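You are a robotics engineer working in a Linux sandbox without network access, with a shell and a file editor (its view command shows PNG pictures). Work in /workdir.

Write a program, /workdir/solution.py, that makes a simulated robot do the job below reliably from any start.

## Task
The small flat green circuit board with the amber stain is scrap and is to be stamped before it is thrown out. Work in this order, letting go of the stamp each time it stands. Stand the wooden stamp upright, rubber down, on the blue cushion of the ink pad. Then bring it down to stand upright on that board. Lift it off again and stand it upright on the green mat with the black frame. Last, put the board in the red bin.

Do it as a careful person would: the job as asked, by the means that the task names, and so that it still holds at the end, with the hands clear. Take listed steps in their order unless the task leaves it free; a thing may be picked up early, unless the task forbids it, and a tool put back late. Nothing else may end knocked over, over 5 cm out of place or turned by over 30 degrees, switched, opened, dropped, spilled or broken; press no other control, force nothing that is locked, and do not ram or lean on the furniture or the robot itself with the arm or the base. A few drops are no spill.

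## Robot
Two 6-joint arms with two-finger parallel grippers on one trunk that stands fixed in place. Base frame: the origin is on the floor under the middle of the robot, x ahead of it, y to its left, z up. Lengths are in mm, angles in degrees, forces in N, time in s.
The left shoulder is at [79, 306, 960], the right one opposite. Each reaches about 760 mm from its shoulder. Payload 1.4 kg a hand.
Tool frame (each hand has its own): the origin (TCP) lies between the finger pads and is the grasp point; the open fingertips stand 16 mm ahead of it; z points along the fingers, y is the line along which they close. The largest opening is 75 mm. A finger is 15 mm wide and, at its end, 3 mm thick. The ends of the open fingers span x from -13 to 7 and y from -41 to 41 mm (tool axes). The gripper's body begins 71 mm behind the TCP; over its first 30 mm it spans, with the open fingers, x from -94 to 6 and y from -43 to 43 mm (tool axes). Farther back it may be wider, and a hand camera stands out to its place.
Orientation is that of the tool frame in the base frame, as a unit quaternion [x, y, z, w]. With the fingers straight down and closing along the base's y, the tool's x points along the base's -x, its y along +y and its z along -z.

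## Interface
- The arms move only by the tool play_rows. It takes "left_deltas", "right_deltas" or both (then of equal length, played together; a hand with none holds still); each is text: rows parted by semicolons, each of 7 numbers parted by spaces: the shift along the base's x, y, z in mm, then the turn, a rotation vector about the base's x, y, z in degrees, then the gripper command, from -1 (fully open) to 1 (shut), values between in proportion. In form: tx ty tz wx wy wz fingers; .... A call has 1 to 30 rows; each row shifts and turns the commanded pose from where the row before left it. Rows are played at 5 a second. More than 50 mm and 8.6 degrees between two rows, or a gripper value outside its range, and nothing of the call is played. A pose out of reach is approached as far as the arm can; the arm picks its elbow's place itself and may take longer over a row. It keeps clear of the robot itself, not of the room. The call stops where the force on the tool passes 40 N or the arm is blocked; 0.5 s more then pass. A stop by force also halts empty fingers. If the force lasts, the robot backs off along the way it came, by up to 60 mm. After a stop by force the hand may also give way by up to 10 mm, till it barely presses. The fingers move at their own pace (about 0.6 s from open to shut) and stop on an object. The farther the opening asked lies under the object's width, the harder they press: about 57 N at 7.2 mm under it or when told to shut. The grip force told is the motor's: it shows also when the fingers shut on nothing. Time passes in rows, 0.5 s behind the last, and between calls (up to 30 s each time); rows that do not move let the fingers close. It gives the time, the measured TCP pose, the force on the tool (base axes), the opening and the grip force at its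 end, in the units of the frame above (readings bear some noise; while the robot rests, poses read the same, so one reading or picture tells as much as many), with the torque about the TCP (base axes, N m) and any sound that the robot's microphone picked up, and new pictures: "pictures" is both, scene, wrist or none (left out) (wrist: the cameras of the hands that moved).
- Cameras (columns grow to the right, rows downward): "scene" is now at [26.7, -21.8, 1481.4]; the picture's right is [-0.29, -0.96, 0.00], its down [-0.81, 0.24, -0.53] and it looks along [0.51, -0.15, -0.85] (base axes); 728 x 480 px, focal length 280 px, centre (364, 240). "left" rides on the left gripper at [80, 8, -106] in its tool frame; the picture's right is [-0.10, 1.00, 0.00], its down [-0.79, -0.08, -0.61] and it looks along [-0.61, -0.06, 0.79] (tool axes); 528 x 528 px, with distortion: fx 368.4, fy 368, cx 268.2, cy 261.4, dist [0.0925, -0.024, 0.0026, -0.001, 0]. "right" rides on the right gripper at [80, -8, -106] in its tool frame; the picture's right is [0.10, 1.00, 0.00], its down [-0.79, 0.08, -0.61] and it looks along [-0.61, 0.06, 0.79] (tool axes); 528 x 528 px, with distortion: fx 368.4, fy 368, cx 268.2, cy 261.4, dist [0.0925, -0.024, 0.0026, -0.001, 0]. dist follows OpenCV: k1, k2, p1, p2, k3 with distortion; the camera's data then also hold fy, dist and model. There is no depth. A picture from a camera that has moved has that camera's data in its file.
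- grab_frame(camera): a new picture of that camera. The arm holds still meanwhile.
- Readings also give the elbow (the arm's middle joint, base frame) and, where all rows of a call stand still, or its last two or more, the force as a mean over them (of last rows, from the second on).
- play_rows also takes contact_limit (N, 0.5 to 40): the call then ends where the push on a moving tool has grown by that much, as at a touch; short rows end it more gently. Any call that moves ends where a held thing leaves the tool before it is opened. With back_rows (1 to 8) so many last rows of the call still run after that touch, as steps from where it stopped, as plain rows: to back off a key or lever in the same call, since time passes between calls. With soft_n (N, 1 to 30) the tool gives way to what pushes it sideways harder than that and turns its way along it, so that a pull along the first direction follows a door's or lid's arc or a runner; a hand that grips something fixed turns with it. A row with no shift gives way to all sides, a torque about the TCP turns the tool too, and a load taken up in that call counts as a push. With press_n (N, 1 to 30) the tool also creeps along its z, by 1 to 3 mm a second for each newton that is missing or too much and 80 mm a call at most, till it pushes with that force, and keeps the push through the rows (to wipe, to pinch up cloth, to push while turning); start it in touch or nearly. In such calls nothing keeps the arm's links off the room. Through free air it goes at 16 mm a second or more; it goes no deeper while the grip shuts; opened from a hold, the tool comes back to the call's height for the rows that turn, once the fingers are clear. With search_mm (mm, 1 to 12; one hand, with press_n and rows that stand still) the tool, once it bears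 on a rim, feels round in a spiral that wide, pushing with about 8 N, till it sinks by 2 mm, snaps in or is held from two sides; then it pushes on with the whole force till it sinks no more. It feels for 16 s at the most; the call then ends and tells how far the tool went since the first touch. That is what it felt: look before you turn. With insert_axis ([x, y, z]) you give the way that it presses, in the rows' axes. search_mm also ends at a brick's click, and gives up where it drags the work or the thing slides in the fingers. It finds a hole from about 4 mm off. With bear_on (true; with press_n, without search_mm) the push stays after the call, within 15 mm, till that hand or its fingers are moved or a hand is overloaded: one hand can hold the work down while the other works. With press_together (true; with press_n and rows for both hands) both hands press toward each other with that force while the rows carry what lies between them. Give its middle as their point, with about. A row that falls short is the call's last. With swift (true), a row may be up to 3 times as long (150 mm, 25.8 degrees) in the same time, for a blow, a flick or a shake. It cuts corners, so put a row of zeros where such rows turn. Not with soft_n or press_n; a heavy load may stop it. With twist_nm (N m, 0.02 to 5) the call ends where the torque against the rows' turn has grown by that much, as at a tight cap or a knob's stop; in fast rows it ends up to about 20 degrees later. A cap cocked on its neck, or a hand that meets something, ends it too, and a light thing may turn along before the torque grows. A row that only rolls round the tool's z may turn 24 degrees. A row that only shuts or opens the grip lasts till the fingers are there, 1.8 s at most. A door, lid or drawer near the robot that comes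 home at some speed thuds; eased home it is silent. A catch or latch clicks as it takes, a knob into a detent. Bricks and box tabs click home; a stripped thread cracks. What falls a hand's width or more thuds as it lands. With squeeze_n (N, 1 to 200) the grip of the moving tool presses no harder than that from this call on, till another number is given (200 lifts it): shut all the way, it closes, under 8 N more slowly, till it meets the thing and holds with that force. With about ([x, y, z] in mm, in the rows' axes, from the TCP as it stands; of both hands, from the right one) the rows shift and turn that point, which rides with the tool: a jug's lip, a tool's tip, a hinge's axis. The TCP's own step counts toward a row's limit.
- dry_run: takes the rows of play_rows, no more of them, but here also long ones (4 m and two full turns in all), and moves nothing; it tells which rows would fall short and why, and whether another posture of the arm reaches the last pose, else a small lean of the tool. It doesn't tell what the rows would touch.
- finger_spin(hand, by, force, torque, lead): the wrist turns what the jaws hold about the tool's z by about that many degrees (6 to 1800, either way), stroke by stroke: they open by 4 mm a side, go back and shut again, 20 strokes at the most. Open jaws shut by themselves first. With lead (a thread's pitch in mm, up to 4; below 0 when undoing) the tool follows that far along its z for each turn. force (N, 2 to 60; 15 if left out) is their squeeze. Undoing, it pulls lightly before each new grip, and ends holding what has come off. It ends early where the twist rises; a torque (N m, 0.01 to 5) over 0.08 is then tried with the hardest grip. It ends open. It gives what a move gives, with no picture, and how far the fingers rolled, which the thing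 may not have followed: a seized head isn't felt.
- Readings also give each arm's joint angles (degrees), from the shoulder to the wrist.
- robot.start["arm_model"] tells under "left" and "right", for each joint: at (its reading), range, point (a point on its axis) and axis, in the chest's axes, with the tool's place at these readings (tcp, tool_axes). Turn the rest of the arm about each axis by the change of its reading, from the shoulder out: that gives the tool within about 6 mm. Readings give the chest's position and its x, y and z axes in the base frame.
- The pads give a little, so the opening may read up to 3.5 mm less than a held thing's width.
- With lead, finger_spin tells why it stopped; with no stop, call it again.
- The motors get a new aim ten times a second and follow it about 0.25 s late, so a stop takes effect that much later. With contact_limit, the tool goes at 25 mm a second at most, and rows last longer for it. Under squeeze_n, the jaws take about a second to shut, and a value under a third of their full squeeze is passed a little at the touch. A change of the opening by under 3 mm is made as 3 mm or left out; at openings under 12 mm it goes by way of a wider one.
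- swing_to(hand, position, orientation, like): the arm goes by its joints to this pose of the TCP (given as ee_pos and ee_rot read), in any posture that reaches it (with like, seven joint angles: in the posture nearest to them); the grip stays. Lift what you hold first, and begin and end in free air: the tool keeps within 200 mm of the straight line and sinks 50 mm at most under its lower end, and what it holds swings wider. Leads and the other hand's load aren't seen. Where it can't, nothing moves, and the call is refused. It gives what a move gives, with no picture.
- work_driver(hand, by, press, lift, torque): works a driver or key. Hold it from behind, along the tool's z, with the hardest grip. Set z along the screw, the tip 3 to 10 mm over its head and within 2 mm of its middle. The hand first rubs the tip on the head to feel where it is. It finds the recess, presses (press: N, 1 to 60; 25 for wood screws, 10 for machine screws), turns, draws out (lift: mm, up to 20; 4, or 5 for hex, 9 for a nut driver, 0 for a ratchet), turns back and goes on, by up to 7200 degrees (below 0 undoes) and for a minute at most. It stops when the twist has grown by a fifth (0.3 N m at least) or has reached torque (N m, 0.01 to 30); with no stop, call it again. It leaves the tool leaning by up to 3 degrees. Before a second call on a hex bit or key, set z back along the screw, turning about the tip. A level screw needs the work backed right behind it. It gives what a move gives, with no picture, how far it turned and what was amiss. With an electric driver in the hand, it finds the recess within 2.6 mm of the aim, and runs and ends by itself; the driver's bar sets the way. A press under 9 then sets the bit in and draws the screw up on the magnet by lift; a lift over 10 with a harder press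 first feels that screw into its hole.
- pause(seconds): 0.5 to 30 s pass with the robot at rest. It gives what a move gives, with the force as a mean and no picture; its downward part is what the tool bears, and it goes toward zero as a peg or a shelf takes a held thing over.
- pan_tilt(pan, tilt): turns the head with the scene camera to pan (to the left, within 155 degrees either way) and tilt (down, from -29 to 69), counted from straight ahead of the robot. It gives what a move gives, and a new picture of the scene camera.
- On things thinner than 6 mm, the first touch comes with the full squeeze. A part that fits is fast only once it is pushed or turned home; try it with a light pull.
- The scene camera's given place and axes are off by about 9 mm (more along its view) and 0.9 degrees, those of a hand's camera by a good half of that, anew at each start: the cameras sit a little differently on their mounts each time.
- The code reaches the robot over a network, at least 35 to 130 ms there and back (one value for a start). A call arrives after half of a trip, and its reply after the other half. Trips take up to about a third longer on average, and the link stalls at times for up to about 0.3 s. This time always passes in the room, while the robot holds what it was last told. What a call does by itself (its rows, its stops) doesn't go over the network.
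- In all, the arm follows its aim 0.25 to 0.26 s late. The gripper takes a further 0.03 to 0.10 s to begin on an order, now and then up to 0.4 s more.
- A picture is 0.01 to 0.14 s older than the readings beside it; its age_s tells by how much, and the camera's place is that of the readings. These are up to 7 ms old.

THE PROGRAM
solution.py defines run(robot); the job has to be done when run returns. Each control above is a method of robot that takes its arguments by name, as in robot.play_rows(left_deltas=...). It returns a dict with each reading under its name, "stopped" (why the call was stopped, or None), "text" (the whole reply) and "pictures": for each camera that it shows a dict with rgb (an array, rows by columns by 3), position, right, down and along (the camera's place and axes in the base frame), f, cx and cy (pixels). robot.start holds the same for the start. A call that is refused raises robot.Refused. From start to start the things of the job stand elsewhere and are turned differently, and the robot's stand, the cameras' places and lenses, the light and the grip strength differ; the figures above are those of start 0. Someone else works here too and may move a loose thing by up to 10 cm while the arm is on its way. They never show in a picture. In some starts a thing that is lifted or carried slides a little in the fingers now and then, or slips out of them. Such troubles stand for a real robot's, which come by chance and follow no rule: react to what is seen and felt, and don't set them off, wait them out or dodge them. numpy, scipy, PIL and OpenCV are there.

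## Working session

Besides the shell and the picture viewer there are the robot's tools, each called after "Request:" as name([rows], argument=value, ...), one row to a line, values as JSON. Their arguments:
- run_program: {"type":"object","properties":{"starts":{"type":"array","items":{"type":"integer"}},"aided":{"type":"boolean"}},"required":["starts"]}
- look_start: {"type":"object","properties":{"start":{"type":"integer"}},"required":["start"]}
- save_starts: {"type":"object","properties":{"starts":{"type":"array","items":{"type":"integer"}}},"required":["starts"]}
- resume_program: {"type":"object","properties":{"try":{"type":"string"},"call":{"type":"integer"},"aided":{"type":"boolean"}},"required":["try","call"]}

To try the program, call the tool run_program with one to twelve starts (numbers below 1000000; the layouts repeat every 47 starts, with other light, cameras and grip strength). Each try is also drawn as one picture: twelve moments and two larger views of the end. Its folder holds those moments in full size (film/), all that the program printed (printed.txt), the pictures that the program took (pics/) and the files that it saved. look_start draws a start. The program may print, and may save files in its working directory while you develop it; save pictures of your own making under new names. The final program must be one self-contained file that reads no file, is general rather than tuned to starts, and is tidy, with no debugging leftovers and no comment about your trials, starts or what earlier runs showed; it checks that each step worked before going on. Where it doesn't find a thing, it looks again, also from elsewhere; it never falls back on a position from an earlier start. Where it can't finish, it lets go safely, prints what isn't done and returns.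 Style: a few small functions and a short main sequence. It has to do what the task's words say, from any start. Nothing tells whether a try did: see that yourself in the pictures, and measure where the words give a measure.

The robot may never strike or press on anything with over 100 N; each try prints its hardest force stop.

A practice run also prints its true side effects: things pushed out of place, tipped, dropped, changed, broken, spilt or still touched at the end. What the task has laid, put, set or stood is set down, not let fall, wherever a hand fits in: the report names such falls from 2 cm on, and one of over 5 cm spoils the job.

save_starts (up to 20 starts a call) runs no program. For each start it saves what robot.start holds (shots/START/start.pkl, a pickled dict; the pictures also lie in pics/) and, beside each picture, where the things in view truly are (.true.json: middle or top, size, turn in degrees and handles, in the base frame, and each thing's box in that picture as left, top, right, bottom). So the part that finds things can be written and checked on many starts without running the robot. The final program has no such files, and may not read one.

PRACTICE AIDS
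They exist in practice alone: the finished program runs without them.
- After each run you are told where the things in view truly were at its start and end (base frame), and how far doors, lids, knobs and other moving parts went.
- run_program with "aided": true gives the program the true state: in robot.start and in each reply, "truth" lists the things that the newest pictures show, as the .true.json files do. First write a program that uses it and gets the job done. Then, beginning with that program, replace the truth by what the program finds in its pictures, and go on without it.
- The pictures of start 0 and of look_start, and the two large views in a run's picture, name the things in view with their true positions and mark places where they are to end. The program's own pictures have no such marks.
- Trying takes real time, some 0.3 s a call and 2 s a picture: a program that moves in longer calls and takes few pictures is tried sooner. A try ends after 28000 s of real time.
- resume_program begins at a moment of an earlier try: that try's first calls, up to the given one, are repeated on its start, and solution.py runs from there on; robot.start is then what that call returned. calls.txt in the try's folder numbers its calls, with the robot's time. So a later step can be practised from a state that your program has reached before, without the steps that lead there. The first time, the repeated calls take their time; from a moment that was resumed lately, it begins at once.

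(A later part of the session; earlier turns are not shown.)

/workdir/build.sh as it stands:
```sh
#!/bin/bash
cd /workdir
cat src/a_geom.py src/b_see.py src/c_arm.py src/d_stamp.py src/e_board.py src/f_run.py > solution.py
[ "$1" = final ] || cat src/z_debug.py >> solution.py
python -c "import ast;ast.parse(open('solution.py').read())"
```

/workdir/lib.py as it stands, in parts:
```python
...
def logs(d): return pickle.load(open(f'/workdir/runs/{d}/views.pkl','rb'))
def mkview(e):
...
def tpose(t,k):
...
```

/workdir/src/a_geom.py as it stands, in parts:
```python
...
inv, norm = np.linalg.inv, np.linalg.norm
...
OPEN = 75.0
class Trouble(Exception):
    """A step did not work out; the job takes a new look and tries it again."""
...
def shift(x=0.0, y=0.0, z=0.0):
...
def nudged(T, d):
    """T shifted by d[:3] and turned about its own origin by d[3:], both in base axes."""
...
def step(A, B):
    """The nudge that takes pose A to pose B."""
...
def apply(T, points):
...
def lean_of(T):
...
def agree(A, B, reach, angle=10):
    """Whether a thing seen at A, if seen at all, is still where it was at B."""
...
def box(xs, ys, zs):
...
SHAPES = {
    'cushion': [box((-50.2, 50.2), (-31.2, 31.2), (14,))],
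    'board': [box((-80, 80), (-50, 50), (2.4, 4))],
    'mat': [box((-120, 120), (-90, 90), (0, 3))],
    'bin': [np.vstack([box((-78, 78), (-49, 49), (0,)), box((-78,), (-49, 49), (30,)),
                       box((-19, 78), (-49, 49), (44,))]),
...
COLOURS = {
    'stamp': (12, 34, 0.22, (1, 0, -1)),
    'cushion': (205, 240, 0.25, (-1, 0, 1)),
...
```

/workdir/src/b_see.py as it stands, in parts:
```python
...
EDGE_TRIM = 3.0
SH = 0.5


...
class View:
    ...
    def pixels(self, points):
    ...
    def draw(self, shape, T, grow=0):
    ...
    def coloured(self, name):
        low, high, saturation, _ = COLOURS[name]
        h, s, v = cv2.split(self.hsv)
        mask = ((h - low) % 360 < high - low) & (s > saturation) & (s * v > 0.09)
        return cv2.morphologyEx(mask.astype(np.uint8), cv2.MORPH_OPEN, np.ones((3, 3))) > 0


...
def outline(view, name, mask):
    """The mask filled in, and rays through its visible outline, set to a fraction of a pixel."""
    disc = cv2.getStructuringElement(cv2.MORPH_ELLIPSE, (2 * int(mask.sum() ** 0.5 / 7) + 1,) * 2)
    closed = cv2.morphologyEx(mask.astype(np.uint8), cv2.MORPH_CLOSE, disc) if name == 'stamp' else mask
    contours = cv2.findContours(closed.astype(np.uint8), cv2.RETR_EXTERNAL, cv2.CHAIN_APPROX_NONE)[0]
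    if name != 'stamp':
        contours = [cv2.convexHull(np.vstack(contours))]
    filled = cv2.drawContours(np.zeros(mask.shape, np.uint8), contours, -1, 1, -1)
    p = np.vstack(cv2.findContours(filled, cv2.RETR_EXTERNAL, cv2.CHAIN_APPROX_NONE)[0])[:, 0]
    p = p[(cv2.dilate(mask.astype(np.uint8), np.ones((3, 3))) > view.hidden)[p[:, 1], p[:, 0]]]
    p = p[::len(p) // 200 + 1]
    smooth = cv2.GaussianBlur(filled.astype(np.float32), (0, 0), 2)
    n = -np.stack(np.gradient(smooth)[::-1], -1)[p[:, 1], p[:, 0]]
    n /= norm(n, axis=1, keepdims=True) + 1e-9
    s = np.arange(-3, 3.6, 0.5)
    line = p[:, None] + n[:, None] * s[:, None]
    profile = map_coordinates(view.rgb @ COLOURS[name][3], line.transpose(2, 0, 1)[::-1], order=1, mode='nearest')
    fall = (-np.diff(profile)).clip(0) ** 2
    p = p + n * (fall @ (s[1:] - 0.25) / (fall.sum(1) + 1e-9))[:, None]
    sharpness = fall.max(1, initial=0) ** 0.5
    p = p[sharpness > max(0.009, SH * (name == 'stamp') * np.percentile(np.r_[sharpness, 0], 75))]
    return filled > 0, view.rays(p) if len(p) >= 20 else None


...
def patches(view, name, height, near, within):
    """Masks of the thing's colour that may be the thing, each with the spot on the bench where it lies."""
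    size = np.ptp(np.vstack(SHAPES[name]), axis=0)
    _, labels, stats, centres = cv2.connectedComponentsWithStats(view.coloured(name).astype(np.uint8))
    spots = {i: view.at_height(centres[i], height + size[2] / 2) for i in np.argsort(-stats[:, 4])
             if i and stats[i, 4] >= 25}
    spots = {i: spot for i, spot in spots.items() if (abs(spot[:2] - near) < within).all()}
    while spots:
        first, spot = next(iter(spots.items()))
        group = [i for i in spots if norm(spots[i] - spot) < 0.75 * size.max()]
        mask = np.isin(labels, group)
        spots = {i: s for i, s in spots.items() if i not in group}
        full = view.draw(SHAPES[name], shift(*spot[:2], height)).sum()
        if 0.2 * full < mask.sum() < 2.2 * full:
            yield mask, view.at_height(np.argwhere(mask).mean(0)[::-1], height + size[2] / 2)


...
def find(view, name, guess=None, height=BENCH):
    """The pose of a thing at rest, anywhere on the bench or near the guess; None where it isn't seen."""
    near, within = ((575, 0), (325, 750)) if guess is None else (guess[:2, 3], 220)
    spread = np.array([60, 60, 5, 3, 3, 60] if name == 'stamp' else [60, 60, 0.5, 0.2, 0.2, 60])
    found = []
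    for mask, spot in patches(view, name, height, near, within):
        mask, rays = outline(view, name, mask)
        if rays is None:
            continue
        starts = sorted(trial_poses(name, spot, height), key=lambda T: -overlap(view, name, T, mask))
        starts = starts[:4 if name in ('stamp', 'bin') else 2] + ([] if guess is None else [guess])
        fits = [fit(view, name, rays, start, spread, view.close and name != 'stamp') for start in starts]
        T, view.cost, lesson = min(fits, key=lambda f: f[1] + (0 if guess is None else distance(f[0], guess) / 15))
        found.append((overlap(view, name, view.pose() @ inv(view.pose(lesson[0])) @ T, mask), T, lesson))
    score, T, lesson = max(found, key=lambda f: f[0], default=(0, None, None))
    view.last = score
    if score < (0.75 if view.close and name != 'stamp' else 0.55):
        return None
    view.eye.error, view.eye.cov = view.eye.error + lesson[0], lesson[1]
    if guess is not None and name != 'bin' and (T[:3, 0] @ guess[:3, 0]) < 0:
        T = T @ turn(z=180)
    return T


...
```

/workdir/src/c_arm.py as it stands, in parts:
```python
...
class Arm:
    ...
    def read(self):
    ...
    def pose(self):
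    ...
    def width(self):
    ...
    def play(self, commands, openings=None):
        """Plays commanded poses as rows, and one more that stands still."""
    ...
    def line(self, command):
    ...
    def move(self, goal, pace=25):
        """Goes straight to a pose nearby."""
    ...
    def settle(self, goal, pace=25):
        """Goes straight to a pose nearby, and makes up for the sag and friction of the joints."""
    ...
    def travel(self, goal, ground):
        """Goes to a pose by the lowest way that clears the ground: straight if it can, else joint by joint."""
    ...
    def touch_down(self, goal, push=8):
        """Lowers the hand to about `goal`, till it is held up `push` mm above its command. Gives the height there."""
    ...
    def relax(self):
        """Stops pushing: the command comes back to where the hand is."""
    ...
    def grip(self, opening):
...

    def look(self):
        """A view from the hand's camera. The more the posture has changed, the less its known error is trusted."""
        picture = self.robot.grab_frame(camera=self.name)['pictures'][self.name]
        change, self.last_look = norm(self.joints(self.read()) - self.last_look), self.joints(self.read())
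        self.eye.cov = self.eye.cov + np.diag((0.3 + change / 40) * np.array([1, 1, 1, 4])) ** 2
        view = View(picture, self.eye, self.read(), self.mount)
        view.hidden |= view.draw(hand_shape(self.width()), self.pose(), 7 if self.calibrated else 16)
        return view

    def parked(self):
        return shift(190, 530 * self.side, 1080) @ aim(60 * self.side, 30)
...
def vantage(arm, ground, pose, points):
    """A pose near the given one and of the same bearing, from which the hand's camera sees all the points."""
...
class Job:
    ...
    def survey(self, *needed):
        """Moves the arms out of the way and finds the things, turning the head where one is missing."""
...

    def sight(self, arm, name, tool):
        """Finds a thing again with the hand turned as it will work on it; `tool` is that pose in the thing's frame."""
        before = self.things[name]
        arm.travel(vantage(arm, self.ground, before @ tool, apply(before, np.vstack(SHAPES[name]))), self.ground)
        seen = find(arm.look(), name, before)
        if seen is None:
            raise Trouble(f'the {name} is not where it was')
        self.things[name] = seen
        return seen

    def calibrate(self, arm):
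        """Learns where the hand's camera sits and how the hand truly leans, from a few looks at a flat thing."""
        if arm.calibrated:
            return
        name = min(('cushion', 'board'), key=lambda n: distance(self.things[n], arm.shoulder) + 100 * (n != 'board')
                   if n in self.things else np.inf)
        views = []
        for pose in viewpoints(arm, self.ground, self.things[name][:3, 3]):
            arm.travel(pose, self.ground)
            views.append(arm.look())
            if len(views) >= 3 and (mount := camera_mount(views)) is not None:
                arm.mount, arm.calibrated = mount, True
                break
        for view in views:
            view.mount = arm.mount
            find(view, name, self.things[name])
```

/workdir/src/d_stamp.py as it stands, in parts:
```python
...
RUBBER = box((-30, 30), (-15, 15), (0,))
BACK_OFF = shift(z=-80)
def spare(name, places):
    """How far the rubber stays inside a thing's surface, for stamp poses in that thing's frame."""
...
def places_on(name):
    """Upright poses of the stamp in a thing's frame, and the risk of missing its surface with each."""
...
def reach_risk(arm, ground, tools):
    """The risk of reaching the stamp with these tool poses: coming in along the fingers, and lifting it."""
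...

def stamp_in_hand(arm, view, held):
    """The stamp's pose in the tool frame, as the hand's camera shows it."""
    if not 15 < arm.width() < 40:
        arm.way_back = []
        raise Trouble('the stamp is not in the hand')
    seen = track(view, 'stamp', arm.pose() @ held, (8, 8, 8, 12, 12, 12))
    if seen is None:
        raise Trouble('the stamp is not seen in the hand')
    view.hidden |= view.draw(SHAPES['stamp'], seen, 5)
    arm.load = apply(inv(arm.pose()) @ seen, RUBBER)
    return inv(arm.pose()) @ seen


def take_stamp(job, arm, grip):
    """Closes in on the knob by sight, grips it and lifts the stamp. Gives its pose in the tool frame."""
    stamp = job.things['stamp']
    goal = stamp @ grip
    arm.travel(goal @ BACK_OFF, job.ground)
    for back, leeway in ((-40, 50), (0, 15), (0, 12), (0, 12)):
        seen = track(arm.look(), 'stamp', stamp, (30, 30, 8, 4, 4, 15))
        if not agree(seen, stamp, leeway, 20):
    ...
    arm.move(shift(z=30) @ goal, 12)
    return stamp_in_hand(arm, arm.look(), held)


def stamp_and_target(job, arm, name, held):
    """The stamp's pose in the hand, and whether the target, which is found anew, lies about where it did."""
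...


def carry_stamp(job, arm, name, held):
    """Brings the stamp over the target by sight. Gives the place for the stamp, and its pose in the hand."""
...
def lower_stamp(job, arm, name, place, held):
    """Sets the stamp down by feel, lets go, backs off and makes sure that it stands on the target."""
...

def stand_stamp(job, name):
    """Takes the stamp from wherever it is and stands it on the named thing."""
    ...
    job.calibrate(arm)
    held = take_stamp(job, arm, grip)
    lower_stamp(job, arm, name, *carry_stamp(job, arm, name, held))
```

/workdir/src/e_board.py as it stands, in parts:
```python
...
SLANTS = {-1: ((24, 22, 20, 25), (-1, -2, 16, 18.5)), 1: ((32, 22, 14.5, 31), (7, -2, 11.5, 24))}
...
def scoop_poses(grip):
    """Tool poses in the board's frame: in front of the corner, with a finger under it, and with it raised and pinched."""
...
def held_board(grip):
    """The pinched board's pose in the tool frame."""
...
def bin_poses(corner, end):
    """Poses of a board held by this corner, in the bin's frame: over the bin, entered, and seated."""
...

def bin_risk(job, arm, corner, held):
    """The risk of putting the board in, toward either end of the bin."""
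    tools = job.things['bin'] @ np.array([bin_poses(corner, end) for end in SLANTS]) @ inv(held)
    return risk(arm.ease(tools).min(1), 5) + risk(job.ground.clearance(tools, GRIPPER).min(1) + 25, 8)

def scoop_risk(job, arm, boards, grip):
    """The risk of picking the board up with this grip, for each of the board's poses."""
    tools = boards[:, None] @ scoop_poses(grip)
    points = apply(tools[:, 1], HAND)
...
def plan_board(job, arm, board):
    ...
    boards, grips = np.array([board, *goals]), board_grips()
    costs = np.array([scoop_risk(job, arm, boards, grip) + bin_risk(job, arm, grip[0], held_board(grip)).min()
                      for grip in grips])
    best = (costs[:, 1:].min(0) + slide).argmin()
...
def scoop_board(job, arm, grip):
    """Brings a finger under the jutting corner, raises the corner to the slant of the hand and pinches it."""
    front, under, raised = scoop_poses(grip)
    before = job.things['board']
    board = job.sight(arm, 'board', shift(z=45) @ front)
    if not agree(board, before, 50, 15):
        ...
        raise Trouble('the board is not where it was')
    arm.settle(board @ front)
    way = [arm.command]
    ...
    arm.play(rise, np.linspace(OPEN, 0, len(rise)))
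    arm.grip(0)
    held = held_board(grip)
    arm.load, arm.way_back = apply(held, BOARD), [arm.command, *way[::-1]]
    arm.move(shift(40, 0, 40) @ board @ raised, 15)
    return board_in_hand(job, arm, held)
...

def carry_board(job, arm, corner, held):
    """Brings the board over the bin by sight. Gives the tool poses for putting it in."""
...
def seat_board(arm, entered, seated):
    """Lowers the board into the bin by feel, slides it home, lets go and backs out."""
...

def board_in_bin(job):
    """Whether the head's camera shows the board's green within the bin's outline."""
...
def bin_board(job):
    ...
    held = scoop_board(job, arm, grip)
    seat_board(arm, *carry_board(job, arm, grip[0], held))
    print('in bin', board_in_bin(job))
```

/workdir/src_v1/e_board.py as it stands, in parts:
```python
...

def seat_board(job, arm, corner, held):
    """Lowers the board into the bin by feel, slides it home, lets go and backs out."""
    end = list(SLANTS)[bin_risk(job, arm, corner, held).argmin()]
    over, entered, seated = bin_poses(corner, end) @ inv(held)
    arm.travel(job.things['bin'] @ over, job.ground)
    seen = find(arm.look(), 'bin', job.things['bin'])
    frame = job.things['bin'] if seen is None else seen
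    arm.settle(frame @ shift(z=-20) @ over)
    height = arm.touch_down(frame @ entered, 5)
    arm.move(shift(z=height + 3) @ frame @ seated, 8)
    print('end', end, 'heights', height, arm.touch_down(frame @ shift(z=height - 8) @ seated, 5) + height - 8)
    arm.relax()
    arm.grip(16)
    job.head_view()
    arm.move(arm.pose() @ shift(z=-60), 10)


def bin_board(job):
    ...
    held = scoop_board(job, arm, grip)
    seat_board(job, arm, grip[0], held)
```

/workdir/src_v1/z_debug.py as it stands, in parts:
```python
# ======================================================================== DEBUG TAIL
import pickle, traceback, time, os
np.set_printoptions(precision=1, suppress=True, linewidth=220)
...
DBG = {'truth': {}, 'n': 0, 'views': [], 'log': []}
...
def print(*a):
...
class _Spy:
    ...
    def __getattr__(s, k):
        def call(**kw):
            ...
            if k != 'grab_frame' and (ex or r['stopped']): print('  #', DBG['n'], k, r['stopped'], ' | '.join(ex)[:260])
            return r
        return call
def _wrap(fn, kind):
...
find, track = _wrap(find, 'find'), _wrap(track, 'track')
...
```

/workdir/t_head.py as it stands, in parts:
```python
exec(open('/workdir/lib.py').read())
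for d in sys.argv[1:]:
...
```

```bash
cd /workdir && python - <<'E'
def sub(f, a, b):
    s=open(f).read(); assert s.count(a)==1, (f,a); open(f,'w').write(s.replace(a,b))
def between(f, a, b, new):
    s=open(f).read(); i=s.index(a); j=s.index(b,i); open(f,'w').write(s[:i]+new+s[j:])
A,B,C,D,Eb,F=[f'src/{n}.py' for n in ('a_geom','b_see','c_arm','d_stamp','e_board','f_run')]
sub(B,'SH * (name','0.5 * (name'); sub(B,'\nSH = 0.5','')
between(C,'    def sight(self','    def calibrate(','''    def approach(self, arm, name, choose):
        """Brings the hand by sight to choose(thing), a pose in the thing's frame. Gives the thing's pose.

        The arm's error changes with its posture, so the thing is found anew with the hand turned as it will work:
        first from where it shows whole, then from the pose itself.
        """
        for count in range(4):
            before = self.things[name]
            tool = choose(before)
            arm.travel(vantage(arm, self.ground, before @ tool, apply(before, np.vstack(SHAPES[name]))), self.ground)
            far = find(arm.look(), name, before)
            if far is None:
                raise Trouble(f'the {name} is not where it was')
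            self.things[name] = far
            if agree(far, before, 50, 15):
                arm.travel(far @ tool, self.ground)
                near = track(arm.look(), name, far, (6, 6, 4, 1, 1, 2))
                if agree(near, far, 20) or count and agree(far, before, 8):
                    return near if agree(near, far, 20) else far
        raise Trouble(f'the {name} keeps moving')

''')
sub(C,'''    def look(self):
''','''    def look(self, at_load=False):
''')
sub(C,'''        return view

    def parked''','''        if len(self.load) and not at_load:
            view.hidden |= view.draw([self.load], self.pose(), 10)
        return view

    def parked''')
between(D,'def stamp_in_hand','def take_stamp','''def stamp_in_hand(arm, held):
    """The stamp's pose in the tool frame, as the hand's camera shows it: it may have slid since it was gripped."""
    if not 15 < arm.width() < 40:
        arm.way_back = []
        raise Trouble('the stamp is not in the hand')
    seen = track(arm.look(at_load=True), 'stamp', arm.pose() @ held, (6, 6, 6, 7, 7, 9))
    held = held if seen is None else inv(arm.pose()) @ seen
    arm.load = apply(held, np.vstack([RUBBER, box((-30, 30), (-15, 15), (17,)), box((-9, 9), (-9, 9), (62,))]))
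    return held


''')
sub(D,"    return stamp_in_hand(arm, arm.look(), held)\n","    return stamp_in_hand(arm, held)\n")
between(D,'def stamp_and_target','def stand_stamp','''def set_stamp(job, arm, name, held):
    """Brings the stamp over the target by sight, sets it down by feel, lets go and backs off."""
    places, misses = places_on(name)

    def place(target):
        return places[(reach_risk(arm, job.ground, target @ places @ inv(held)) + misses).argmin()]

    target = job.approach(arm, name, lambda target: shift(z=35) @ place(target) @ inv(held))
    goal = target @ place(target)
    arm.settle(shift(z=20) @ goal @ inv(held))
    held = stamp_in_hand(arm, held)
    print('  goal', goal[:3, 3], 'touched at', arm.touch_down(goal @ inv(held)))
    arm.relax()
    arm.grip(OPEN)
    job.ground.stamp = arm.pose() @ held
    arm.move(arm.pose() @ BACK_OFF)


def check_stamp(job, name):
    """Makes sure with the head's camera that the stamp stands upright on the named thing."""
    job.survey('stamp', name)
    stamp = job.things['stamp']
    print('  stands', name, 'spare', spare(name, inv(job.things[name]) @ stamp).round(1))
    if lean_of(stamp) > 15 or spare(name, inv(job.things[name]) @ stamp) < -4:
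        raise Trouble(f'the stamp does not stand upright on the {name}')


''')
sub(D,'''    held = take_stamp(job, arm, grip)
    lower_stamp(job, arm, name, *carry_stamp(job, arm, name, held))
''','''    set_stamp(job, arm, name, take_stamp(job, arm, grip))
    check_stamp(job, name)
''')
between(Eb,"    board = job.sight(","    arm.settle(board @ front)",'''    board = job.approach(arm, 'board', lambda _: shift(z=45) @ front)
    if not agree(board, before, 50, 15):
        raise Trouble('the board is not where it was')
    job.ground.edge += board[0, 3] - before[0, 3]
''')
between(Eb,'def carry_board','def board_in_bin','''def seat_board(job, arm, corner, held):
    """Brings the board over the bin by sight, lowers it by feel, slides it home, lets go and backs out."""
    def tools(frame):
        return bin_poses(corner, list(SLANTS)[bin_risk(job, arm, frame, corner, held).argmin()]) @ inv(held)

    frame = job.approach(arm, 'bin', lambda frame: tools(frame)[0])
    over, entered, seated = frame @ tools(frame)
    arm.settle(shift(z=-20) @ over)
    height = arm.touch_down(entered, 5)
    arm.move(shift(z=height + 3) @ seated, 8)
    print('  heights', height, arm.touch_down(shift(z=height - 8) @ seated, 5) + height - 8)
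    arm.relax()
    arm.grip(16)
    arm.move(arm.pose() @ shift(z=-60), 10)


''')
sub(Eb,"seat_board(arm, *carry_board(job, arm, grip[0], held))","seat_board(job, arm, grip[0], held)")
sub(Eb,"def bin_risk(job, arm, corner, held):","def bin_risk(job, arm, frame, corner, held):")
sub(Eb,"tools = job.things['bin'] @ np.array","tools = frame @ np.array")
sub(Eb,'''scoop_risk(job, arm, boards, grip) + bin_risk(job, arm, grip[0], held_board(grip)).min()
''','''scoop_risk(job, arm, boards, grip)
                      + bin_risk(job, arm, job.things['bin'], grip[0], held_board(grip)).min()
''')
Z='src/z_debug.py'
sub(Z,'''            return r
''','''            if k == 'play_rows':
                n = next(iter(kw))[:-7]; T = shift(*r[n + '_ee_pos']); T[:3, :3] = Rotation.from_quat(r[n + '_ee_rot']).as_matrix()
                print('   >', DBG['n'], sys._getframe(2).f_code.co_name, sys._getframe(3).f_code.co_name, sys._getframe(4).f_code.co_name, T[:3, 3], 'lag', step(sys._getframe(1).f_locals['self'].command, T), 'F', np.array(r[n + '_force']), 'w', r[n + '_grip_width'])
            return r
''')
sub(Z,'import pickle,','import sys, pickle,')
E
./build.sh
```

```text
(no output)
```

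```bash
cd /workdir && cat > ed.py <<'E'
def sub(f, a, b):
    s=open(f).read(); assert s.count(a)==1, (f,a,s.count(a)); open(f,'w').write(s.replace(a,b))
def between(f, a, b, new):
    s=open(f).read(); i=s.index(a); j=s.index(b,i); open(f,'w').write(s[:i]+new+s[j:])
A,B,C,D,Eb,F,Z=[f'/workdir/src/{n}.py' for n in ('a_geom','b_see','c_arm','d_stamp','e_board','f_run','z_debug')]
E
python - <<'E'
from ed import *
between(C,'    def approach(self','    def calibrate(','''    def approach(self, arm, name, choose):
        """Brings the hand by sight to the first of the poses that choose(thing) gives in the thing's frame.

        The arm's error changes with its posture, so the thing is found anew with the hand turned as it will work:
        first from where it shows whole, then from the first pose. Gives the poses in the base frame.
        """
        for count in range(4):
            before = self.things[name]
            tools, corners = choose(before), apply(before, np.vstack(SHAPES[name]))
            arm.travel(vantage(arm, self.ground, before @ tools[0], corners), self.ground)
            far = find(arm.look(), name, before)
            if far is None:
                raise Trouble(f'the {name} is not where it was')
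            self.things[name] = far
            if agree(far, before, 50, 15):
                arm.travel(far @ tools[0], self.ground)
                near = track(arm.look(), name, far, (6, 6, 4, 1, 1, 2))
                if agree(near, far, 20):
                    return near @ tools
                if count and agree(far, before, 8):
                    return far @ tools
        raise Trouble(f'the {name} keeps moving')

''')
between(D,'    def place(target)','    arm.relax()','''    def tools(target):
        place = places[(reach_risk(arm, job.ground, target @ places @ inv(held)) + misses).argmin()]
        return shift(z=(35, 20, 0)) @ place @ inv(held)

    _, over, down = job.approach(arm, name, tools)
    arm.settle(over)
    place, held = down @ held, stamp_in_hand(arm, held)
    print('  goal', place[:3, 3], 'touched at', arm.touch_down(place @ inv(held)))
''')
between(Eb,'''    front, under, raised = scoop_poses(grip)''','    arm.grip(0)','''    before, tools = job.things['board'], scoop_poses(grip)
    _, front, under, raised = job.approach(arm, 'board', lambda _: np.array([shift(z=45) @ tools[0], *tools]))
    if not agree(job.things['board'], before, 50, 15):
        raise Trouble('the board is not where it was')
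    job.ground.edge += job.things['board'][0, 3] - before[0, 3]
    arm.settle(front)
    way = [arm.command]
    arm.settle(under, 12)
    way.append(arm.command)
    rise = arm.line(nudged(arm.eye.read(raised), arm.bias))[20::20]
    arm.play(rise, np.linspace(OPEN, 0, len(rise)))
''')
sub(Eb,"shift(40, 0, 40) @ board @ raised","shift(40, 0, 40) @ raised")
sub(Eb,'''    frame = job.approach(arm, 'bin', lambda frame: tools(frame)[0])
    over, entered, seated = frame @ tools(frame)
''','''    over, entered, seated = job.approach(arm, 'bin', tools)
''')
E
./build.sh
```

```text
(no output)
```

Request:
run_program(starts=[0,3,10,17], aided=true)

```text
start 0: the program ran to its end; ended at 255 s after 140 calls; force stops 0; side effects: none; picture: runs/015_start0/film.png
truly, at the start (base frame, mm): rubber stamp middle [509.0, 148.0, 924.0], turned -29.0 degrees; ink pad top [441.0, 44.0, 899.0], turned -103.0 degrees; freshly soldered board middle [457.0, -162.0, 887.0], turned 110.0 degrees; cleaning jig middle [690.0, -200.0, 889.0], turned -90.0 degrees; red reject bin middle [434.0, -469.0, 907.0], turned 87.0 degrees; route card middle [620.0, 250.0, 886.0], turned -90.0 degrees; grey screw dish middle [660.0, -430.0, 892.0], turned -90.0 degrees; ink pad middle [476.0, 36.0, 893.0], turned -103.0 degrees; hexagon socket middle [655.0, -531.0, 916.0], turned to 0.0 degrees (shut 0.0, open 360.0); driver spindle middle [655.0, -555.0, 916.0], slid to -0.0 (shut 0.0, open 8.0); antistatic brush middle [597.0, 30.0, 902.0], turned -80.0 degrees
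truly, at the end (base frame, mm): rubber stamp middle [694.0, -200.0, 927.0], turned -109.0 degrees; ink pad top [441.0, 44.0, 899.0], turned -103.0 degrees; freshly soldered board middle [457.0, -162.0, 887.0], turned 110.0 degrees; cleaning jig middle [690.0, -200.0, 889.0], turned -90.0 degrees; red reject bin top [434.0, -470.0, 888.0], turned 87.0 degrees; red reject bin middle [434.0, -469.0, 907.0], turned 87.0 degrees
truly, parts that move: hexagon socket turns from 0 (shut) to 360 (open) degrees: 0 at the start, 0 to 0 on the way, 0 at the end; driver spindle slides from 0 (shut) to 8 (open) mm: -0 at the start, -0 to -0 on the way, -0 at the end; conveyor main switch turns from -45 (shut) to 45 (open) degrees: 45 at the start, 45 to 45 on the way, 45 at the end; green send button slides from 0 (shut) to 4 (open) mm: -0 at the start, -0 to -0 on the way, -0 at the end; feed rate dial turns from -45 (shut) to 45 (open) degrees: -45 at the start, -45 to -45 on the way, -45 at the end; bowl feeder switch turns from -12 (shut) to 12 (open) degrees: -12 at the start, -12 to -12 on the way, -12 at the end; red stop button slides from 0 (shut) to 4 (open) mm: -0 at the start, -0 to -0 on the way, -0 at the end; blue return button slides from 0 (shut) to 4 (open) mm: -0 at the start, -0 to -0 on the way, -0 at the end
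Setback: the stamp is not where it was.
Setback: the stamp does not stand upright on the mat.
Setback: no grip takes the stamp to the mat.
Setback: no grip takes the stamp to the mat.
Setback: no grip takes the stamp to the mat.
Not done: stand the stamp on the mat; put the board in the bin.
end t 255.4 calls 140 cpu 44

start 3: the program ran to its end; ended at 297 s after 178 calls; force stops 0; side effects: none; picture: runs/015_start3/film.png
truly, at the start (base frame, mm): rubber stamp middle [487.0, 275.0, 924.0], turned -106.0 degrees; ink pad top [408.0, 70.0, 899.0], turned -111.0 degrees; freshly soldered board middle [540.0, -124.0, 887.0], turned 73.0 degrees; cleaning jig middle [690.0, -200.0, 889.0], turned -90.0 degrees; red reject bin top [481.0, -442.0, 888.0], turned 2.0 degrees; red reject bin middle [482.0, -442.0, 907.0], turned 2.0 degrees; route card middle [620.0, 250.0, 886.0], turned -90.0 degrees; ink pad middle [442.0, 57.0, 893.0], turned -111.0 degrees; grey screw dish middle [660.0, -430.0, 892.0], turned -90.0 degrees; hexagon socket middle [655.0, -531.0, 916.0], turned to 0.0 degrees (shut 0.0, open 360.0); driver spindle middle [655.0, -555.0, 916.0], slid to -0.0 (shut 0.0, open 8.0); antistatic brush middle [640.0, 76.0, 902.0], turned -80.0 degrees
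truly, at the end (base frame, mm): rubber stamp middle [697.0, -200.0, 927.0], turned -99.0 degrees; ink pad top [408.0, 70.0, 899.0], turned -111.0 degrees; freshly soldered board middle [540.0, -124.0, 887.0], turned 73.0 degrees; cleaning jig middle [690.0, -200.0, 889.0], turned -90.0 degrees; red reject bin top [481.0, -442.0, 888.0], turned 2.0 degrees; red reject bin middle [482.0, -442.0, 907.0], turned 2.0 degrees
truly, parts that move: hexagon socket turns from 0 (shut) to 360 (open) degrees: 0 at the start, 0 to 0 on the way, 0 at the end; driver spindle slides from 0 (shut) to 8 (open) mm: -0 at the start, -0 to -0 on the way, -0 at the end; blue return button slides from 0 (shut) to 4 (open) mm: -0 at the start, -0 to -0 on the way, -0 at the end; red stop button slides from 0 (shut) to 4 (open) mm: -0 at the start, -0 to -0 on the way, -0 at the end; conveyor main switch turns from -45 (shut) to 45 (open) degrees: 45 at the start, 45 to 45 on the way, 45 at the end; green send button slides from 0 (shut) to 4 (open) mm: -0 at the start, -0 to -0 on the way, -0 at the end; bowl feeder switch turns from -12 (shut) to 12 (open) degrees: -12 at the start, -12 to -12 on the way, -12 at the end; feed rate dial turns from -45 (shut) to 45 (open) degrees: -45 at the start, -45 to -45 on the way, -45 at the end
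Setback: not seen: stamp.
Setback: not seen: stamp.
Setback: not seen: stamp.
Setback: not seen: stamp.
Setback: not seen: stamp.
Not done: stand the stamp on the mat; put the board in the bin.
end t 296.8 calls 178 cpu 50

start 10: the program ran to its end; ended at 422 s after 230 calls; force stops 0; side effects: none; picture: runs/015_start10/film.png
truly, at the start (base frame, mm): rubber stamp middle [469.0, 357.0, 924.0], turned 63.0 degrees; ink pad top [507.0, 169.0, 899.0], turned -4.0 degrees; freshly soldered board middle [478.0, -90.0, 887.0], turned -140.0 degrees; cleaning jig middle [690.0, -100.0, 889.0], turned -90.0 degrees; red reject bin middle [476.0, -476.0, 907.0], turned 99.0 degrees; ink pad middle [510.0, 205.0, 893.0], turned -4.0 degrees; route card middle [620.0, 350.0, 886.0], turned -90.0 degrees; hexagon socket middle [655.0, -431.0, 916.0], turned to 0.0 degrees (shut 0.0, open 360.0); grey screw dish middle [660.0, -330.0, 892.0], turned -90.0 degrees; driver spindle middle [655.0, -455.0, 916.0], slid to -0.0 (shut 0.0, open 8.0); amber standoff driver middle [673.0, -570.0, 913.0], turned -180.0 degrees; antistatic brush middle [640.0, 93.0, 902.0], turned -80.0 degrees
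truly, at the end (base frame, mm): rubber stamp middle [696.0, -99.0, 927.0], turned 78.0 degrees; ink pad top [507.0, 169.0, 899.0], turned -4.0 degrees; freshly soldered board middle [475.0, -485.0, 924.0], turned 98.0 degrees; cleaning jig middle [690.0, -100.0, 889.0], turned -90.0 degrees; red reject bin top [472.0, -490.0, 888.0], turned 98.0 degrees; red reject bin middle [472.0, -488.0, 907.0], turned 98.0 degrees
truly, parts that move: hexagon socket turns from 0 (shut) to 360 (open) degrees: 0 at the start, 0 to 0 on the way, 0 at the end; driver spindle slides from 0 (shut) to 8 (open) mm: -0 at the start, -0 to -0 on the way, -0 at the end; conveyor main switch turns from -45 (shut) to 45 (open) degrees: 45 at the start, 45 to 45 on the way, 45 at the end; bowl feeder switch turns from -12 (shut) to 12 (open) degrees: -12 at the start, -12 to -12 on the way, -12 at the end; green send button slides from 0 (shut) to 4 (open) mm: -0 at the start, -0 to -0 on the way, -0 at the end; feed rate dial turns from -45 (shut) to 45 (open) degrees: -45 at the start, -45 to -45 on the way, -45 at the end; red stop button slides from 0 (shut) to 4 (open) mm: -0 at the start, -0 to -0 on the way, -0 at the end; blue return button slides from 0 (shut) to 4 (open) mm: -0 at the start, -0 to -0 on the way, -0 at the end
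Setback: not seen: stamp.
Setback: not seen: stamp.
Setback: not seen: stamp.
in bin True
Done.
end t 422.4 calls 230 cpu 81

start 17: the program ran to its end; ended at 246 s after 139 calls; force stops 0; side effects: none; picture: runs/015_start17/film.png
truly, at the start (base frame, mm): rubber stamp middle [493.0, 205.0, 924.0], turned 8.0 degrees; ink pad top [373.0, 60.0, 899.0], turned -113.0 degrees; freshly soldered board middle [479.0, -188.0, 887.0], turned -89.0 degrees; cleaning jig middle [690.0, -200.0, 889.0], turned -90.0 degrees; red reject bin middle [411.0, -501.0, 907.0], turned 175.0 degrees; ink pad middle [406.0, 46.0, 893.0], turned -113.0 degrees; route card middle [620.0, 250.0, 886.0], turned -90.0 degrees; antistatic brush middle [577.0, 30.0, 902.0], turned -80.0 degrees; grey screw dish middle [660.0, -430.0, 892.0], turned -90.0 degrees; hexagon socket middle [655.0, -531.0, 916.0], turned to 0.0 degrees (shut 0.0, open 360.0); driver spindle middle [655.0, -555.0, 916.0], slid to -0.0 (shut 0.0, open 8.0)
truly, at the end (base frame, mm): rubber stamp middle [694.0, -204.0, 927.0], turned 89.0 degrees; ink pad top [373.0, 60.0, 899.0], turned -113.0 degrees; freshly soldered board middle [479.0, -188.0, 887.0], turned -89.0 degrees; cleaning jig middle [690.0, -200.0, 889.0], turned -90.0 degrees; red reject bin top [412.0, -501.0, 888.0], turned 175.0 degrees; red reject bin middle [411.0, -501.0, 907.0], turned 175.0 degrees
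truly, parts that move: hexagon socket turns from 0 (shut) to 360 (open) degrees: 0 at the start, 0 to 0 on the way, 0 at the end; driver spindle slides from 0 (shut) to 8 (open) mm: -0 at the start, -0 to -0 on the way, -0 at the end; conveyor main switch turns from -45 (shut) to 45 (open) degrees: 45 at the start, 45 to 45 on the way, 45 at the end; red stop button slides from 0 (shut) to 4 (open) mm: -0 at the start, -0 to -0 on the way, -0 at the end; blue return button slides from 0 (shut) to 4 (open) mm: -0 at the start, -0 to -0 on the way, -0 at the end; green send button slides from 0 (shut) to 4 (open) mm: -0 at the start, -0 to -0 on the way, -0 at the end; bowl feeder switch turns from -12 (shut) to 12 (open) degrees: -12 at the start, -12 to -12 on the way, -12 at the end; feed rate dial turns from -45 (shut) to 45 (open) degrees: -45 at the start, -45 to -45 on the way, -45 at the end
Setback: not seen: stamp.
Setback: not seen: stamp.
Setback: not seen: stamp.
Setback: not seen: stamp.
Setback: not seen: stamp.
Not done: stand the stamp on the mat; put the board in the bin.
end t 246.0 calls 139 cpu 46
```

```bash
cd /workdir && grep -h "stamp head" runs/015_start{0,3,10,17}/log.txt | awk '{printf "%s:%s:%s ",$1,$2,$6}'; cat > t_crop2.py <<'E'
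exec(open('/workdir/lib.py').read())
ims=[];_o=outline
def outline(*a):
    global RAYS
    m,RAYS=_o(*a);return m,RAYS
for a in sys.argv[1:]:
    d,n,*k=a.split(':');k=k[0] if k else 'stamp';e=[e for e in logs(d) if e['n']==int(n) and e['name']==k][0]
    v=mkview(e);RAYS=None;v.last=0;T=(track if e['kind']=='track' else find)(v,k,*e['args']);G=T if T is not None else e['args'][0] if e['args'] else tpose(e['truth'][k],k)
    c=v.pixels(apply(G,[[0,0,35*(k=='stamp')]]))[0].astype(int).clip(0,700);R=min(290,int((55 if k=='stamp' else 110)*v.K[0,0]/norm(v.pose()[:3,3]-G[:3,3]))+12);s=400/(2*R)
    im=np.pad((v.rgb.clip(0,1.15)*220).astype(np.uint8),((600,600),(600,600),(0,0)))[c[1]+600-R:c[1]+600+R,c[0]+600-R:c[0]+600+R,::-1]
    im=cv2.resize(im,(400,400),interpolation=cv2.INTER_CUBIC);P=lambda p:((p-c+R+.5)*s).astype(np.int32)
    for part in SHAPES[k]: cv2.polylines(im,[cv2.convexHull(P(v.pixels(apply(G,part))))],1,(255,255,0),1)
    for q in cv2.findContours(v.coloured(k).astype(np.uint8),1,1)[0]: cv2.polylines(im,[P(q[:,0])],1,(255,0,255),1)
    if RAYS is not None:
        for u in P(v.pixels(apply(v.pose(),np.c_[RAYS,np.ones(len(RAYS))]*100))): cv2.circle(im,tuple(map(int,u)),1,(0,0,255),-1)
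    if e['close']: im=im[::-1,::-1].copy()
    cv2.putText(im,a+(' none' if T is None else '')+' %.2f'%(v.last or 0),(4,16),0,0.5,(0,255,255),1);ims.append(im)
while len(ims)%3: ims.append(ims[0]*0)
cv2.imwrite('v/a.png',np.vstack([np.hstack(ims[k:k+3]) for k in range(0,len(ims),3)]))
E
grep -B3 -m1 Setback runs/015_start0/log.txt | cut -c1-200
```

```text
5:find:0.84 5:track:0.84 40:find:0.78 40:track:0.75 41:find:0.79 41:track:0.76 79:find:0.67 79:track:0.67 80:find:0.66 80:track:0.66 95:find:0.70 95:track:0.71 129:find:0.61 129:track:0.16 132:find:0.61 132:track:0.12 135:find:0.61 135:track:0.13 138:find:0.59 138:track:0.12 5:find:0.87 5:track:0.87 38:find:0.83 38:track:0.80 39:find:0.80 39:track:0.79 72:find:0.63 72:track:0.61 73:find:0.62 73:track:0.62 108:find:0.37 109:find:0.52 110:find:0.38 111:find:0.39 112:find:0.38 115:find:0.38 116:find:0.37 117:find:0.39 118:find:0.40 119:find:0.40 122:find:0.37 123:find:0.36 124:find:0.38 125:find:0.38 126:find:0.39 129:find:0.39 130:find:0.38 131:find:0.40 132:find:0.39 133:find:0.63 133:track:0.63 165:find:0.34 166:find:0.37 167:find:0.36 168:find:0.37 169:find:0.36 172:find:0.36 173:find:0.52 174:find:0.38 175:find:0.41 176:find:0.36 5:find:0.89 5:track:0.89 37:find:0.60 37:track:0.79 38:find:0.60 38:track:0.81 69:find:0.74 69:track:0.74 70:find:0.75 70:track:0.74 107:find:0.41 108:find:0.42 109:find:0.43 110:find:0.44 111:find:0.45 114:find:0.41 115:find:0.44 116:find:0.42 117:find:0.43 118:find:0.41 121:find:0.41 122:find:0.44 123:find:0.43 124:find:0.42 125:find:0.41 128:find:0.42 129:find:0.43 130:find:0.57 130:track:0.71 157:find:0.42 158:find:0.43 159:find:0.56 159:track:0.73 160:find:0.43 229:find:0.42 5:find:0.87 5:track:0.83 40:find:0.81 40:track:0.79 41:find:0.81 41:track:0.79 74:find:0.70 74:track:0.69 75:find:0.70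 75:track:0.69 105:find:0.42 106:find:0.41 107:find:0.51 108:find:0.41 109:find:0.40 112:find:0.41 113:find:0.42 114:find:0.40 115:find:0.39 116:find:0.41 119:find:0.41 120:find:0.41 121:find:0.38 122:find:0.40 123:find:0.41 126:find:0.39 127:find:0.41 128:find:0.39 129:find:0.43 130:find:0.41 133:find:0.51 134:find:0.40 135:find:0.41 136:find:0.40 137:find:0.41    > 87 follow move settle [ 475.1 -145.1  937.6] lag [ 2.1  1.3  6.7  0.5 -0.6  0.2] F [ 0.  -0.3  1.8] w 74.8
   > 88 follow move settle [ 473.8 -146.3  934.5] lag [ 2.   0.5  5.1  0.2 -0.4 -0.1] F [-0.2 -0.4  0.7] w 74.8
  89 track stamp hand ov 0.55  
Setback: the stamp is not where it was.
```

```bash
cd /workdir && python t_crop2.py 015_start0:129 015_start3:108 015_start10:107 015_start17:105 015_start0:89 015_start3:72
```

```text
(no output)
```

View /workdir/v/a.png

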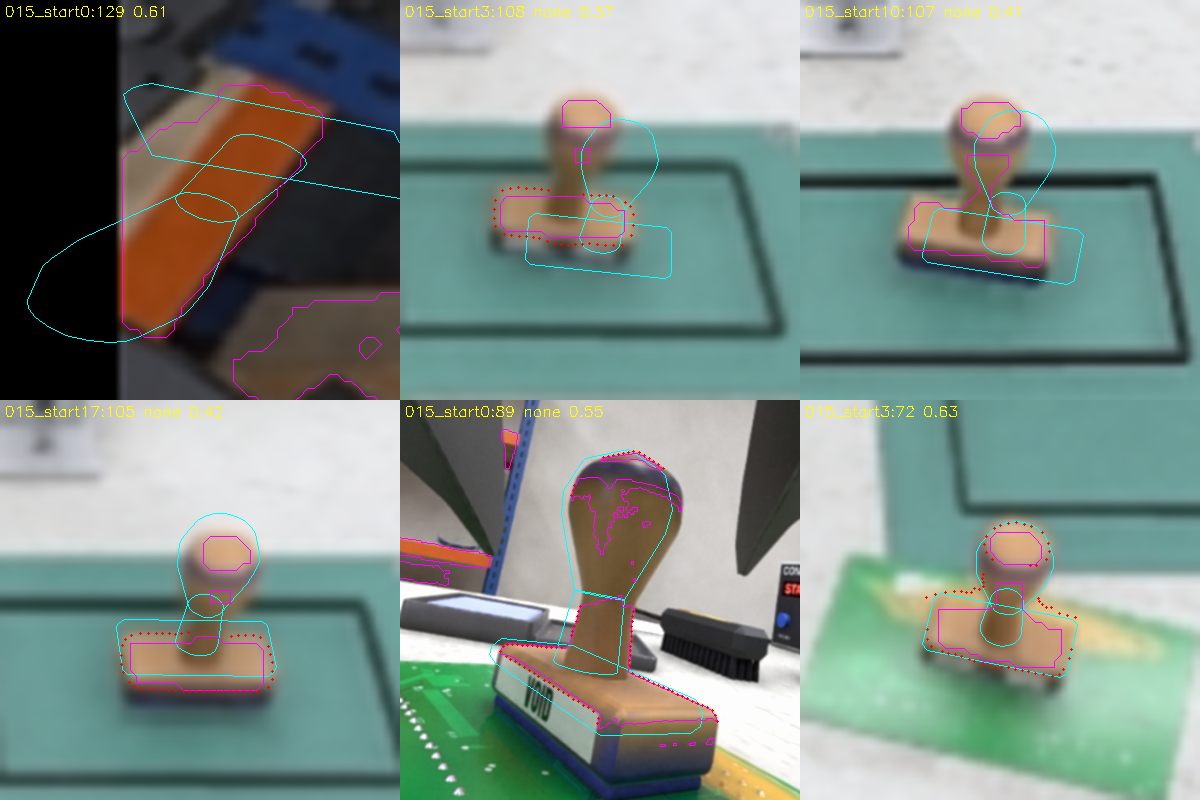

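```bash
cd /workdir && python - <<'E'
from ed import *
sub(B,'''        mask = ((h - low) % 360 < high - low) & (s > saturation) & (s * v > 0.09)
        return cv2.morphologyEx(mask.astype(np.uint8), cv2.MORPH_OPEN, np.ones((3, 3))) > 0
''','''        if name == 'stamp':  # shaded wood takes on the green of what it stands on; bright yellow is the stain
            high, s = np.where(v < 0.7, 54, high), s * (s < 0.78)
        mask = ((h - low) % 360 < high - low) & (s > saturation) & (s * v > 0.08)
        return cv2.medianBlur(mask.astype(np.uint8), 3) > 0 if name == 'stamp' else cv2.morphologyEx(mask.astype(np.uint8), cv2.MORPH_OPEN, np.ones((3, 3))) > 0
''')
sub(A,"'stamp': (12, 34, 0.22,","'stamp': (12, 35, 0.2,")
sub(B,"if i and stats[i, 4] >= 25}","if i and stats[i, 4] >= 12}")
sub(B,"< 0.75 * size.max()]","< 0.6 * size.max() + 35]")
sub(B,"((575, 0), (325, 750))","((595, 0), (305, 720))")
E
python t_mkset.py 015_start0 015_start3 015_start10 015_start17; python t_stamp.py | tail -12; python t_head.py 015_start0 015_start3 015_start10 015_start17 | sed 's/cushion.*stamp/stamp/'
```

```text
371 85 69
('014_start0', 57, 'track') True [ 2.9  5.2 -0.6  0.9 91.2  5.3]
('014_start0', 81, 'track') True [ 8.1  2.6 -0.7  2.3 94.1  6.8]
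('014_start0', 83, 'track') True [ 7.9  2.9 -1.   3.2 93.6  5.1]
('014_start17', 92, 'track') True [-9.8  1.5 18.4  0.7 64.4 28.1]
('015_start0', 59, 'track') True [ 5.5  4.4  1.6  3.9 91.5  7.2]
inked 0 16 mean [ 0.2  1.7  0.7 -0.9 87.3  7.9] sd [1.6 0.9 0.9 1.3 2.5 4.2]
inked 1 69 mean [ 1.7  1.8  1.7  1.1 90.3  6.1] sd [2.8 0.9 4.7 0.9 5.8 4.9]
015_start0 5 stamp [13  1] 1 z -2 lean 2
015_start0 40 stamp [11  1] 0 z -1 lean 0
015_start0 79 stamp [14  1] -9 z -2 lean 7
015_start0 129 stamp [17  1] 2 z -1 lean 2
015_start3 5 stamp [19 15] 0 z -3 lean 2
015_start3 38 stamp [16  9] -5 z -1 lean 2
015_start3 72 stamp [23  9] 1 z -4 lean 8
015_start3 108 stamp [19 13] -0 z -2 lean 2
015_start3 165 stamp [20 12] 0 z -2 lean 2
015_start10 5 stamp [ 6 15] 0 z -1 lean 1
015_start10 37 stamp [ 4 11] 1 z 2 lean 1
015_start10 69 stamp [7 9] -1 z -1 lean 1
015_start10 107 stamp [ 9 10] 1 z -1 lean 1
015_start10 157 stamp [ 8 10] 1 z -1 lean 1
015_start17 5 stamp [-5 -2] 1 z -2 lean 1
015_start17 40 stamp [-6 -1] -0 z -0 lean 1
015_start17 74 stamp [-6 -1] -1 z -3 lean 0
015_start17 105 stamp [-8  0] 1 z -2 lean 2
```

```bash
cd /workdir && python t_stamp.py 1 | grep -v inked | awk -F'[][]' '{split($2,a," "); if (a[3]>5||a[3]<-5||a[6]>16) print}' | head -20; python t_crop.py 014_start17:92 014_start17:87 015_start0:89; grep -A16 -m1 "find cushion hand.*" runs/015_start0/log.txt >/dev/null; sed -n '/^  2[0-9] /,/stands/p' runs/015_start0/log.txt | cut -c1-150 | head -34
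```

```text
('014_start17', 83, 'track') True [-1.   1.8  1.2  0.6 81.8 20.4]
('014_start17', 87, 'track') True [-6.3  3.  24.4  2.4 73.3 21. ]
('014_start17', 89, 'track') True [-4.3  2.9 26.7  3.  72.4 20.8]
('014_start17', 92, 'track') True [-9.8  1.5 18.4  0.7 64.4 28.1]
('012_start45', 21, 'find') False [-2.9  1.4  0.1  1.2 84.4 20.3]
  21 track stamp hand ov 0.87 [509.3 151.5 908.6] yaw 148 lean 2.1 err [4.6 3. ] -2 true z 904.0 tilt 1 
   > 22 follow travel approach [393.5  88.6 981.4] lag [ 2.4  3.  -5.1  0.9  0.6  0.9] F [ 3.1 -0.7  0.4] w 28.8
  23 find cushion hand ov 0.89 [443.9  37.7 885. ] yaw 73 lean 0.0 err [ 2.9 -6.3] -4 true z 0 tilt None [0.6 1.3 1.  4. ]
   > 24 follow travel approach [445.2  42.7 985. ] lag [ 1.6  4.6 -1.4  0.4  0.1  0.8] F [-1.2  1.5 -1.4] w 28.8
  25 track cushion hand ov 0.98 [444.2  41.  887.1] yaw 73 lean 0.4 err [ 3.2 -3. ] -4 true z 0 tilt None [0.6 1.3 1.  4. ]
   > 26 follow move settle [443.3  43.6 969.6] lag [-0.   2.7 -4.   0.4  0.6  0.3] F [ 2.9 -1.4  0.3] w 28.8
   > 27 follow move settle [442.8  42.7 969.6] lag [-0.6  4.1 -7.5  0.7  1.2  0.4] F [-0.6  1.1 -0.8] w 28.8
   > 28 follow move settle [443.7  41.  971.1] lag [-0.2  4.  -9.6  0.8  1.2  0.5] F [ 0.2  0.2 -1.5] w 28.8
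   > 29 follow move settle [443.6  40.5 971.6] lag [  0.1   3.6 -11.3   0.9   1.4   0.6] F [ 1.6 -0.2 -1.6] w 28.8
  30 track stamp hand ov 0.85 [443.6  41.1 919.4] yaw 74 lean 1.0 err [ 4.  -4.5] -2 true z 914.0 tilt 1 
   > 31 follow move touch_down [444.2  39.8 966.8] lag [ 1.   2.6 -7.7  0.8  1.2  0.7] F [ 5.4 -2.4  1.2] w 28.8
   > 32 follow move touch_down [443.9  40.  960. ] lag [ 0.7  2.8 -6.5  0.8  1.1  0.8] F [ 3.8 -1.8  1.3] w 28.8
   > 33 follow move touch_down [444.1  39.7 957.1] lag [ 0.9  2.5 -5.4  0.8  1.1  0.8] F [ 3.8 -2.2  1.4] w 28.8
   > 34 follow move touch_down [445.4  39.1 956.8] lag [ 2.2  1.9 -1.7  0.4  0.6  0.7] F [ 4.4 -2.6  3.4] w 28.8
   > 35 follow move touch_down [445.4  38.7 956.5] lag [2.2 1.5 2.  0.2 0.1 0.7] F [ 4.9 -1.7  3.9] w 28.8
  goal [444.1  40.9 901.1] touched at 3.1732296628117638
   > 36 follow relax set_stamp [446.5  39.6 956.5] lag [ 1.1  0.9  0.  -0.   0.   0.1] F [-0.7  0.6 -0.4] w 28.8
   > 37 grip set_stamp stand_stamp [446.6  39.7 956.6] lag [ 1.2  1.   0.1 -0.   0.   0.1] F [-0.1  0.2 -1.4] w 75.0
   > 38 follow move set_stamp [ 422.    78.2 1014.5] lag [ 0.5  0.3 -7.7  0.7  0.7  0.3] F [ 0.5 -2.1 -3.1] w 75.0
   > 39 follow travel park [ 191.8  527.2 1072.2] lag [ 1.8 -2.8 -3.8 -0.3  0.1 -0.8] F [-0.1 -2.9 -2.5] w 75.0
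  40 find stamp head ov 0.78 [463.9  44.4 884.6] yaw 77 lean 0.5 err [21.2  2.4] 1 true z 899.0 tilt 0 
  40 track stamp head ov 0.75 [454.1  42.8 898.3] yaw 75 lean 0.5 err [10.9  0.9] -1 true z 899.0 tilt 0 
  stands cushion spare 9.3
```

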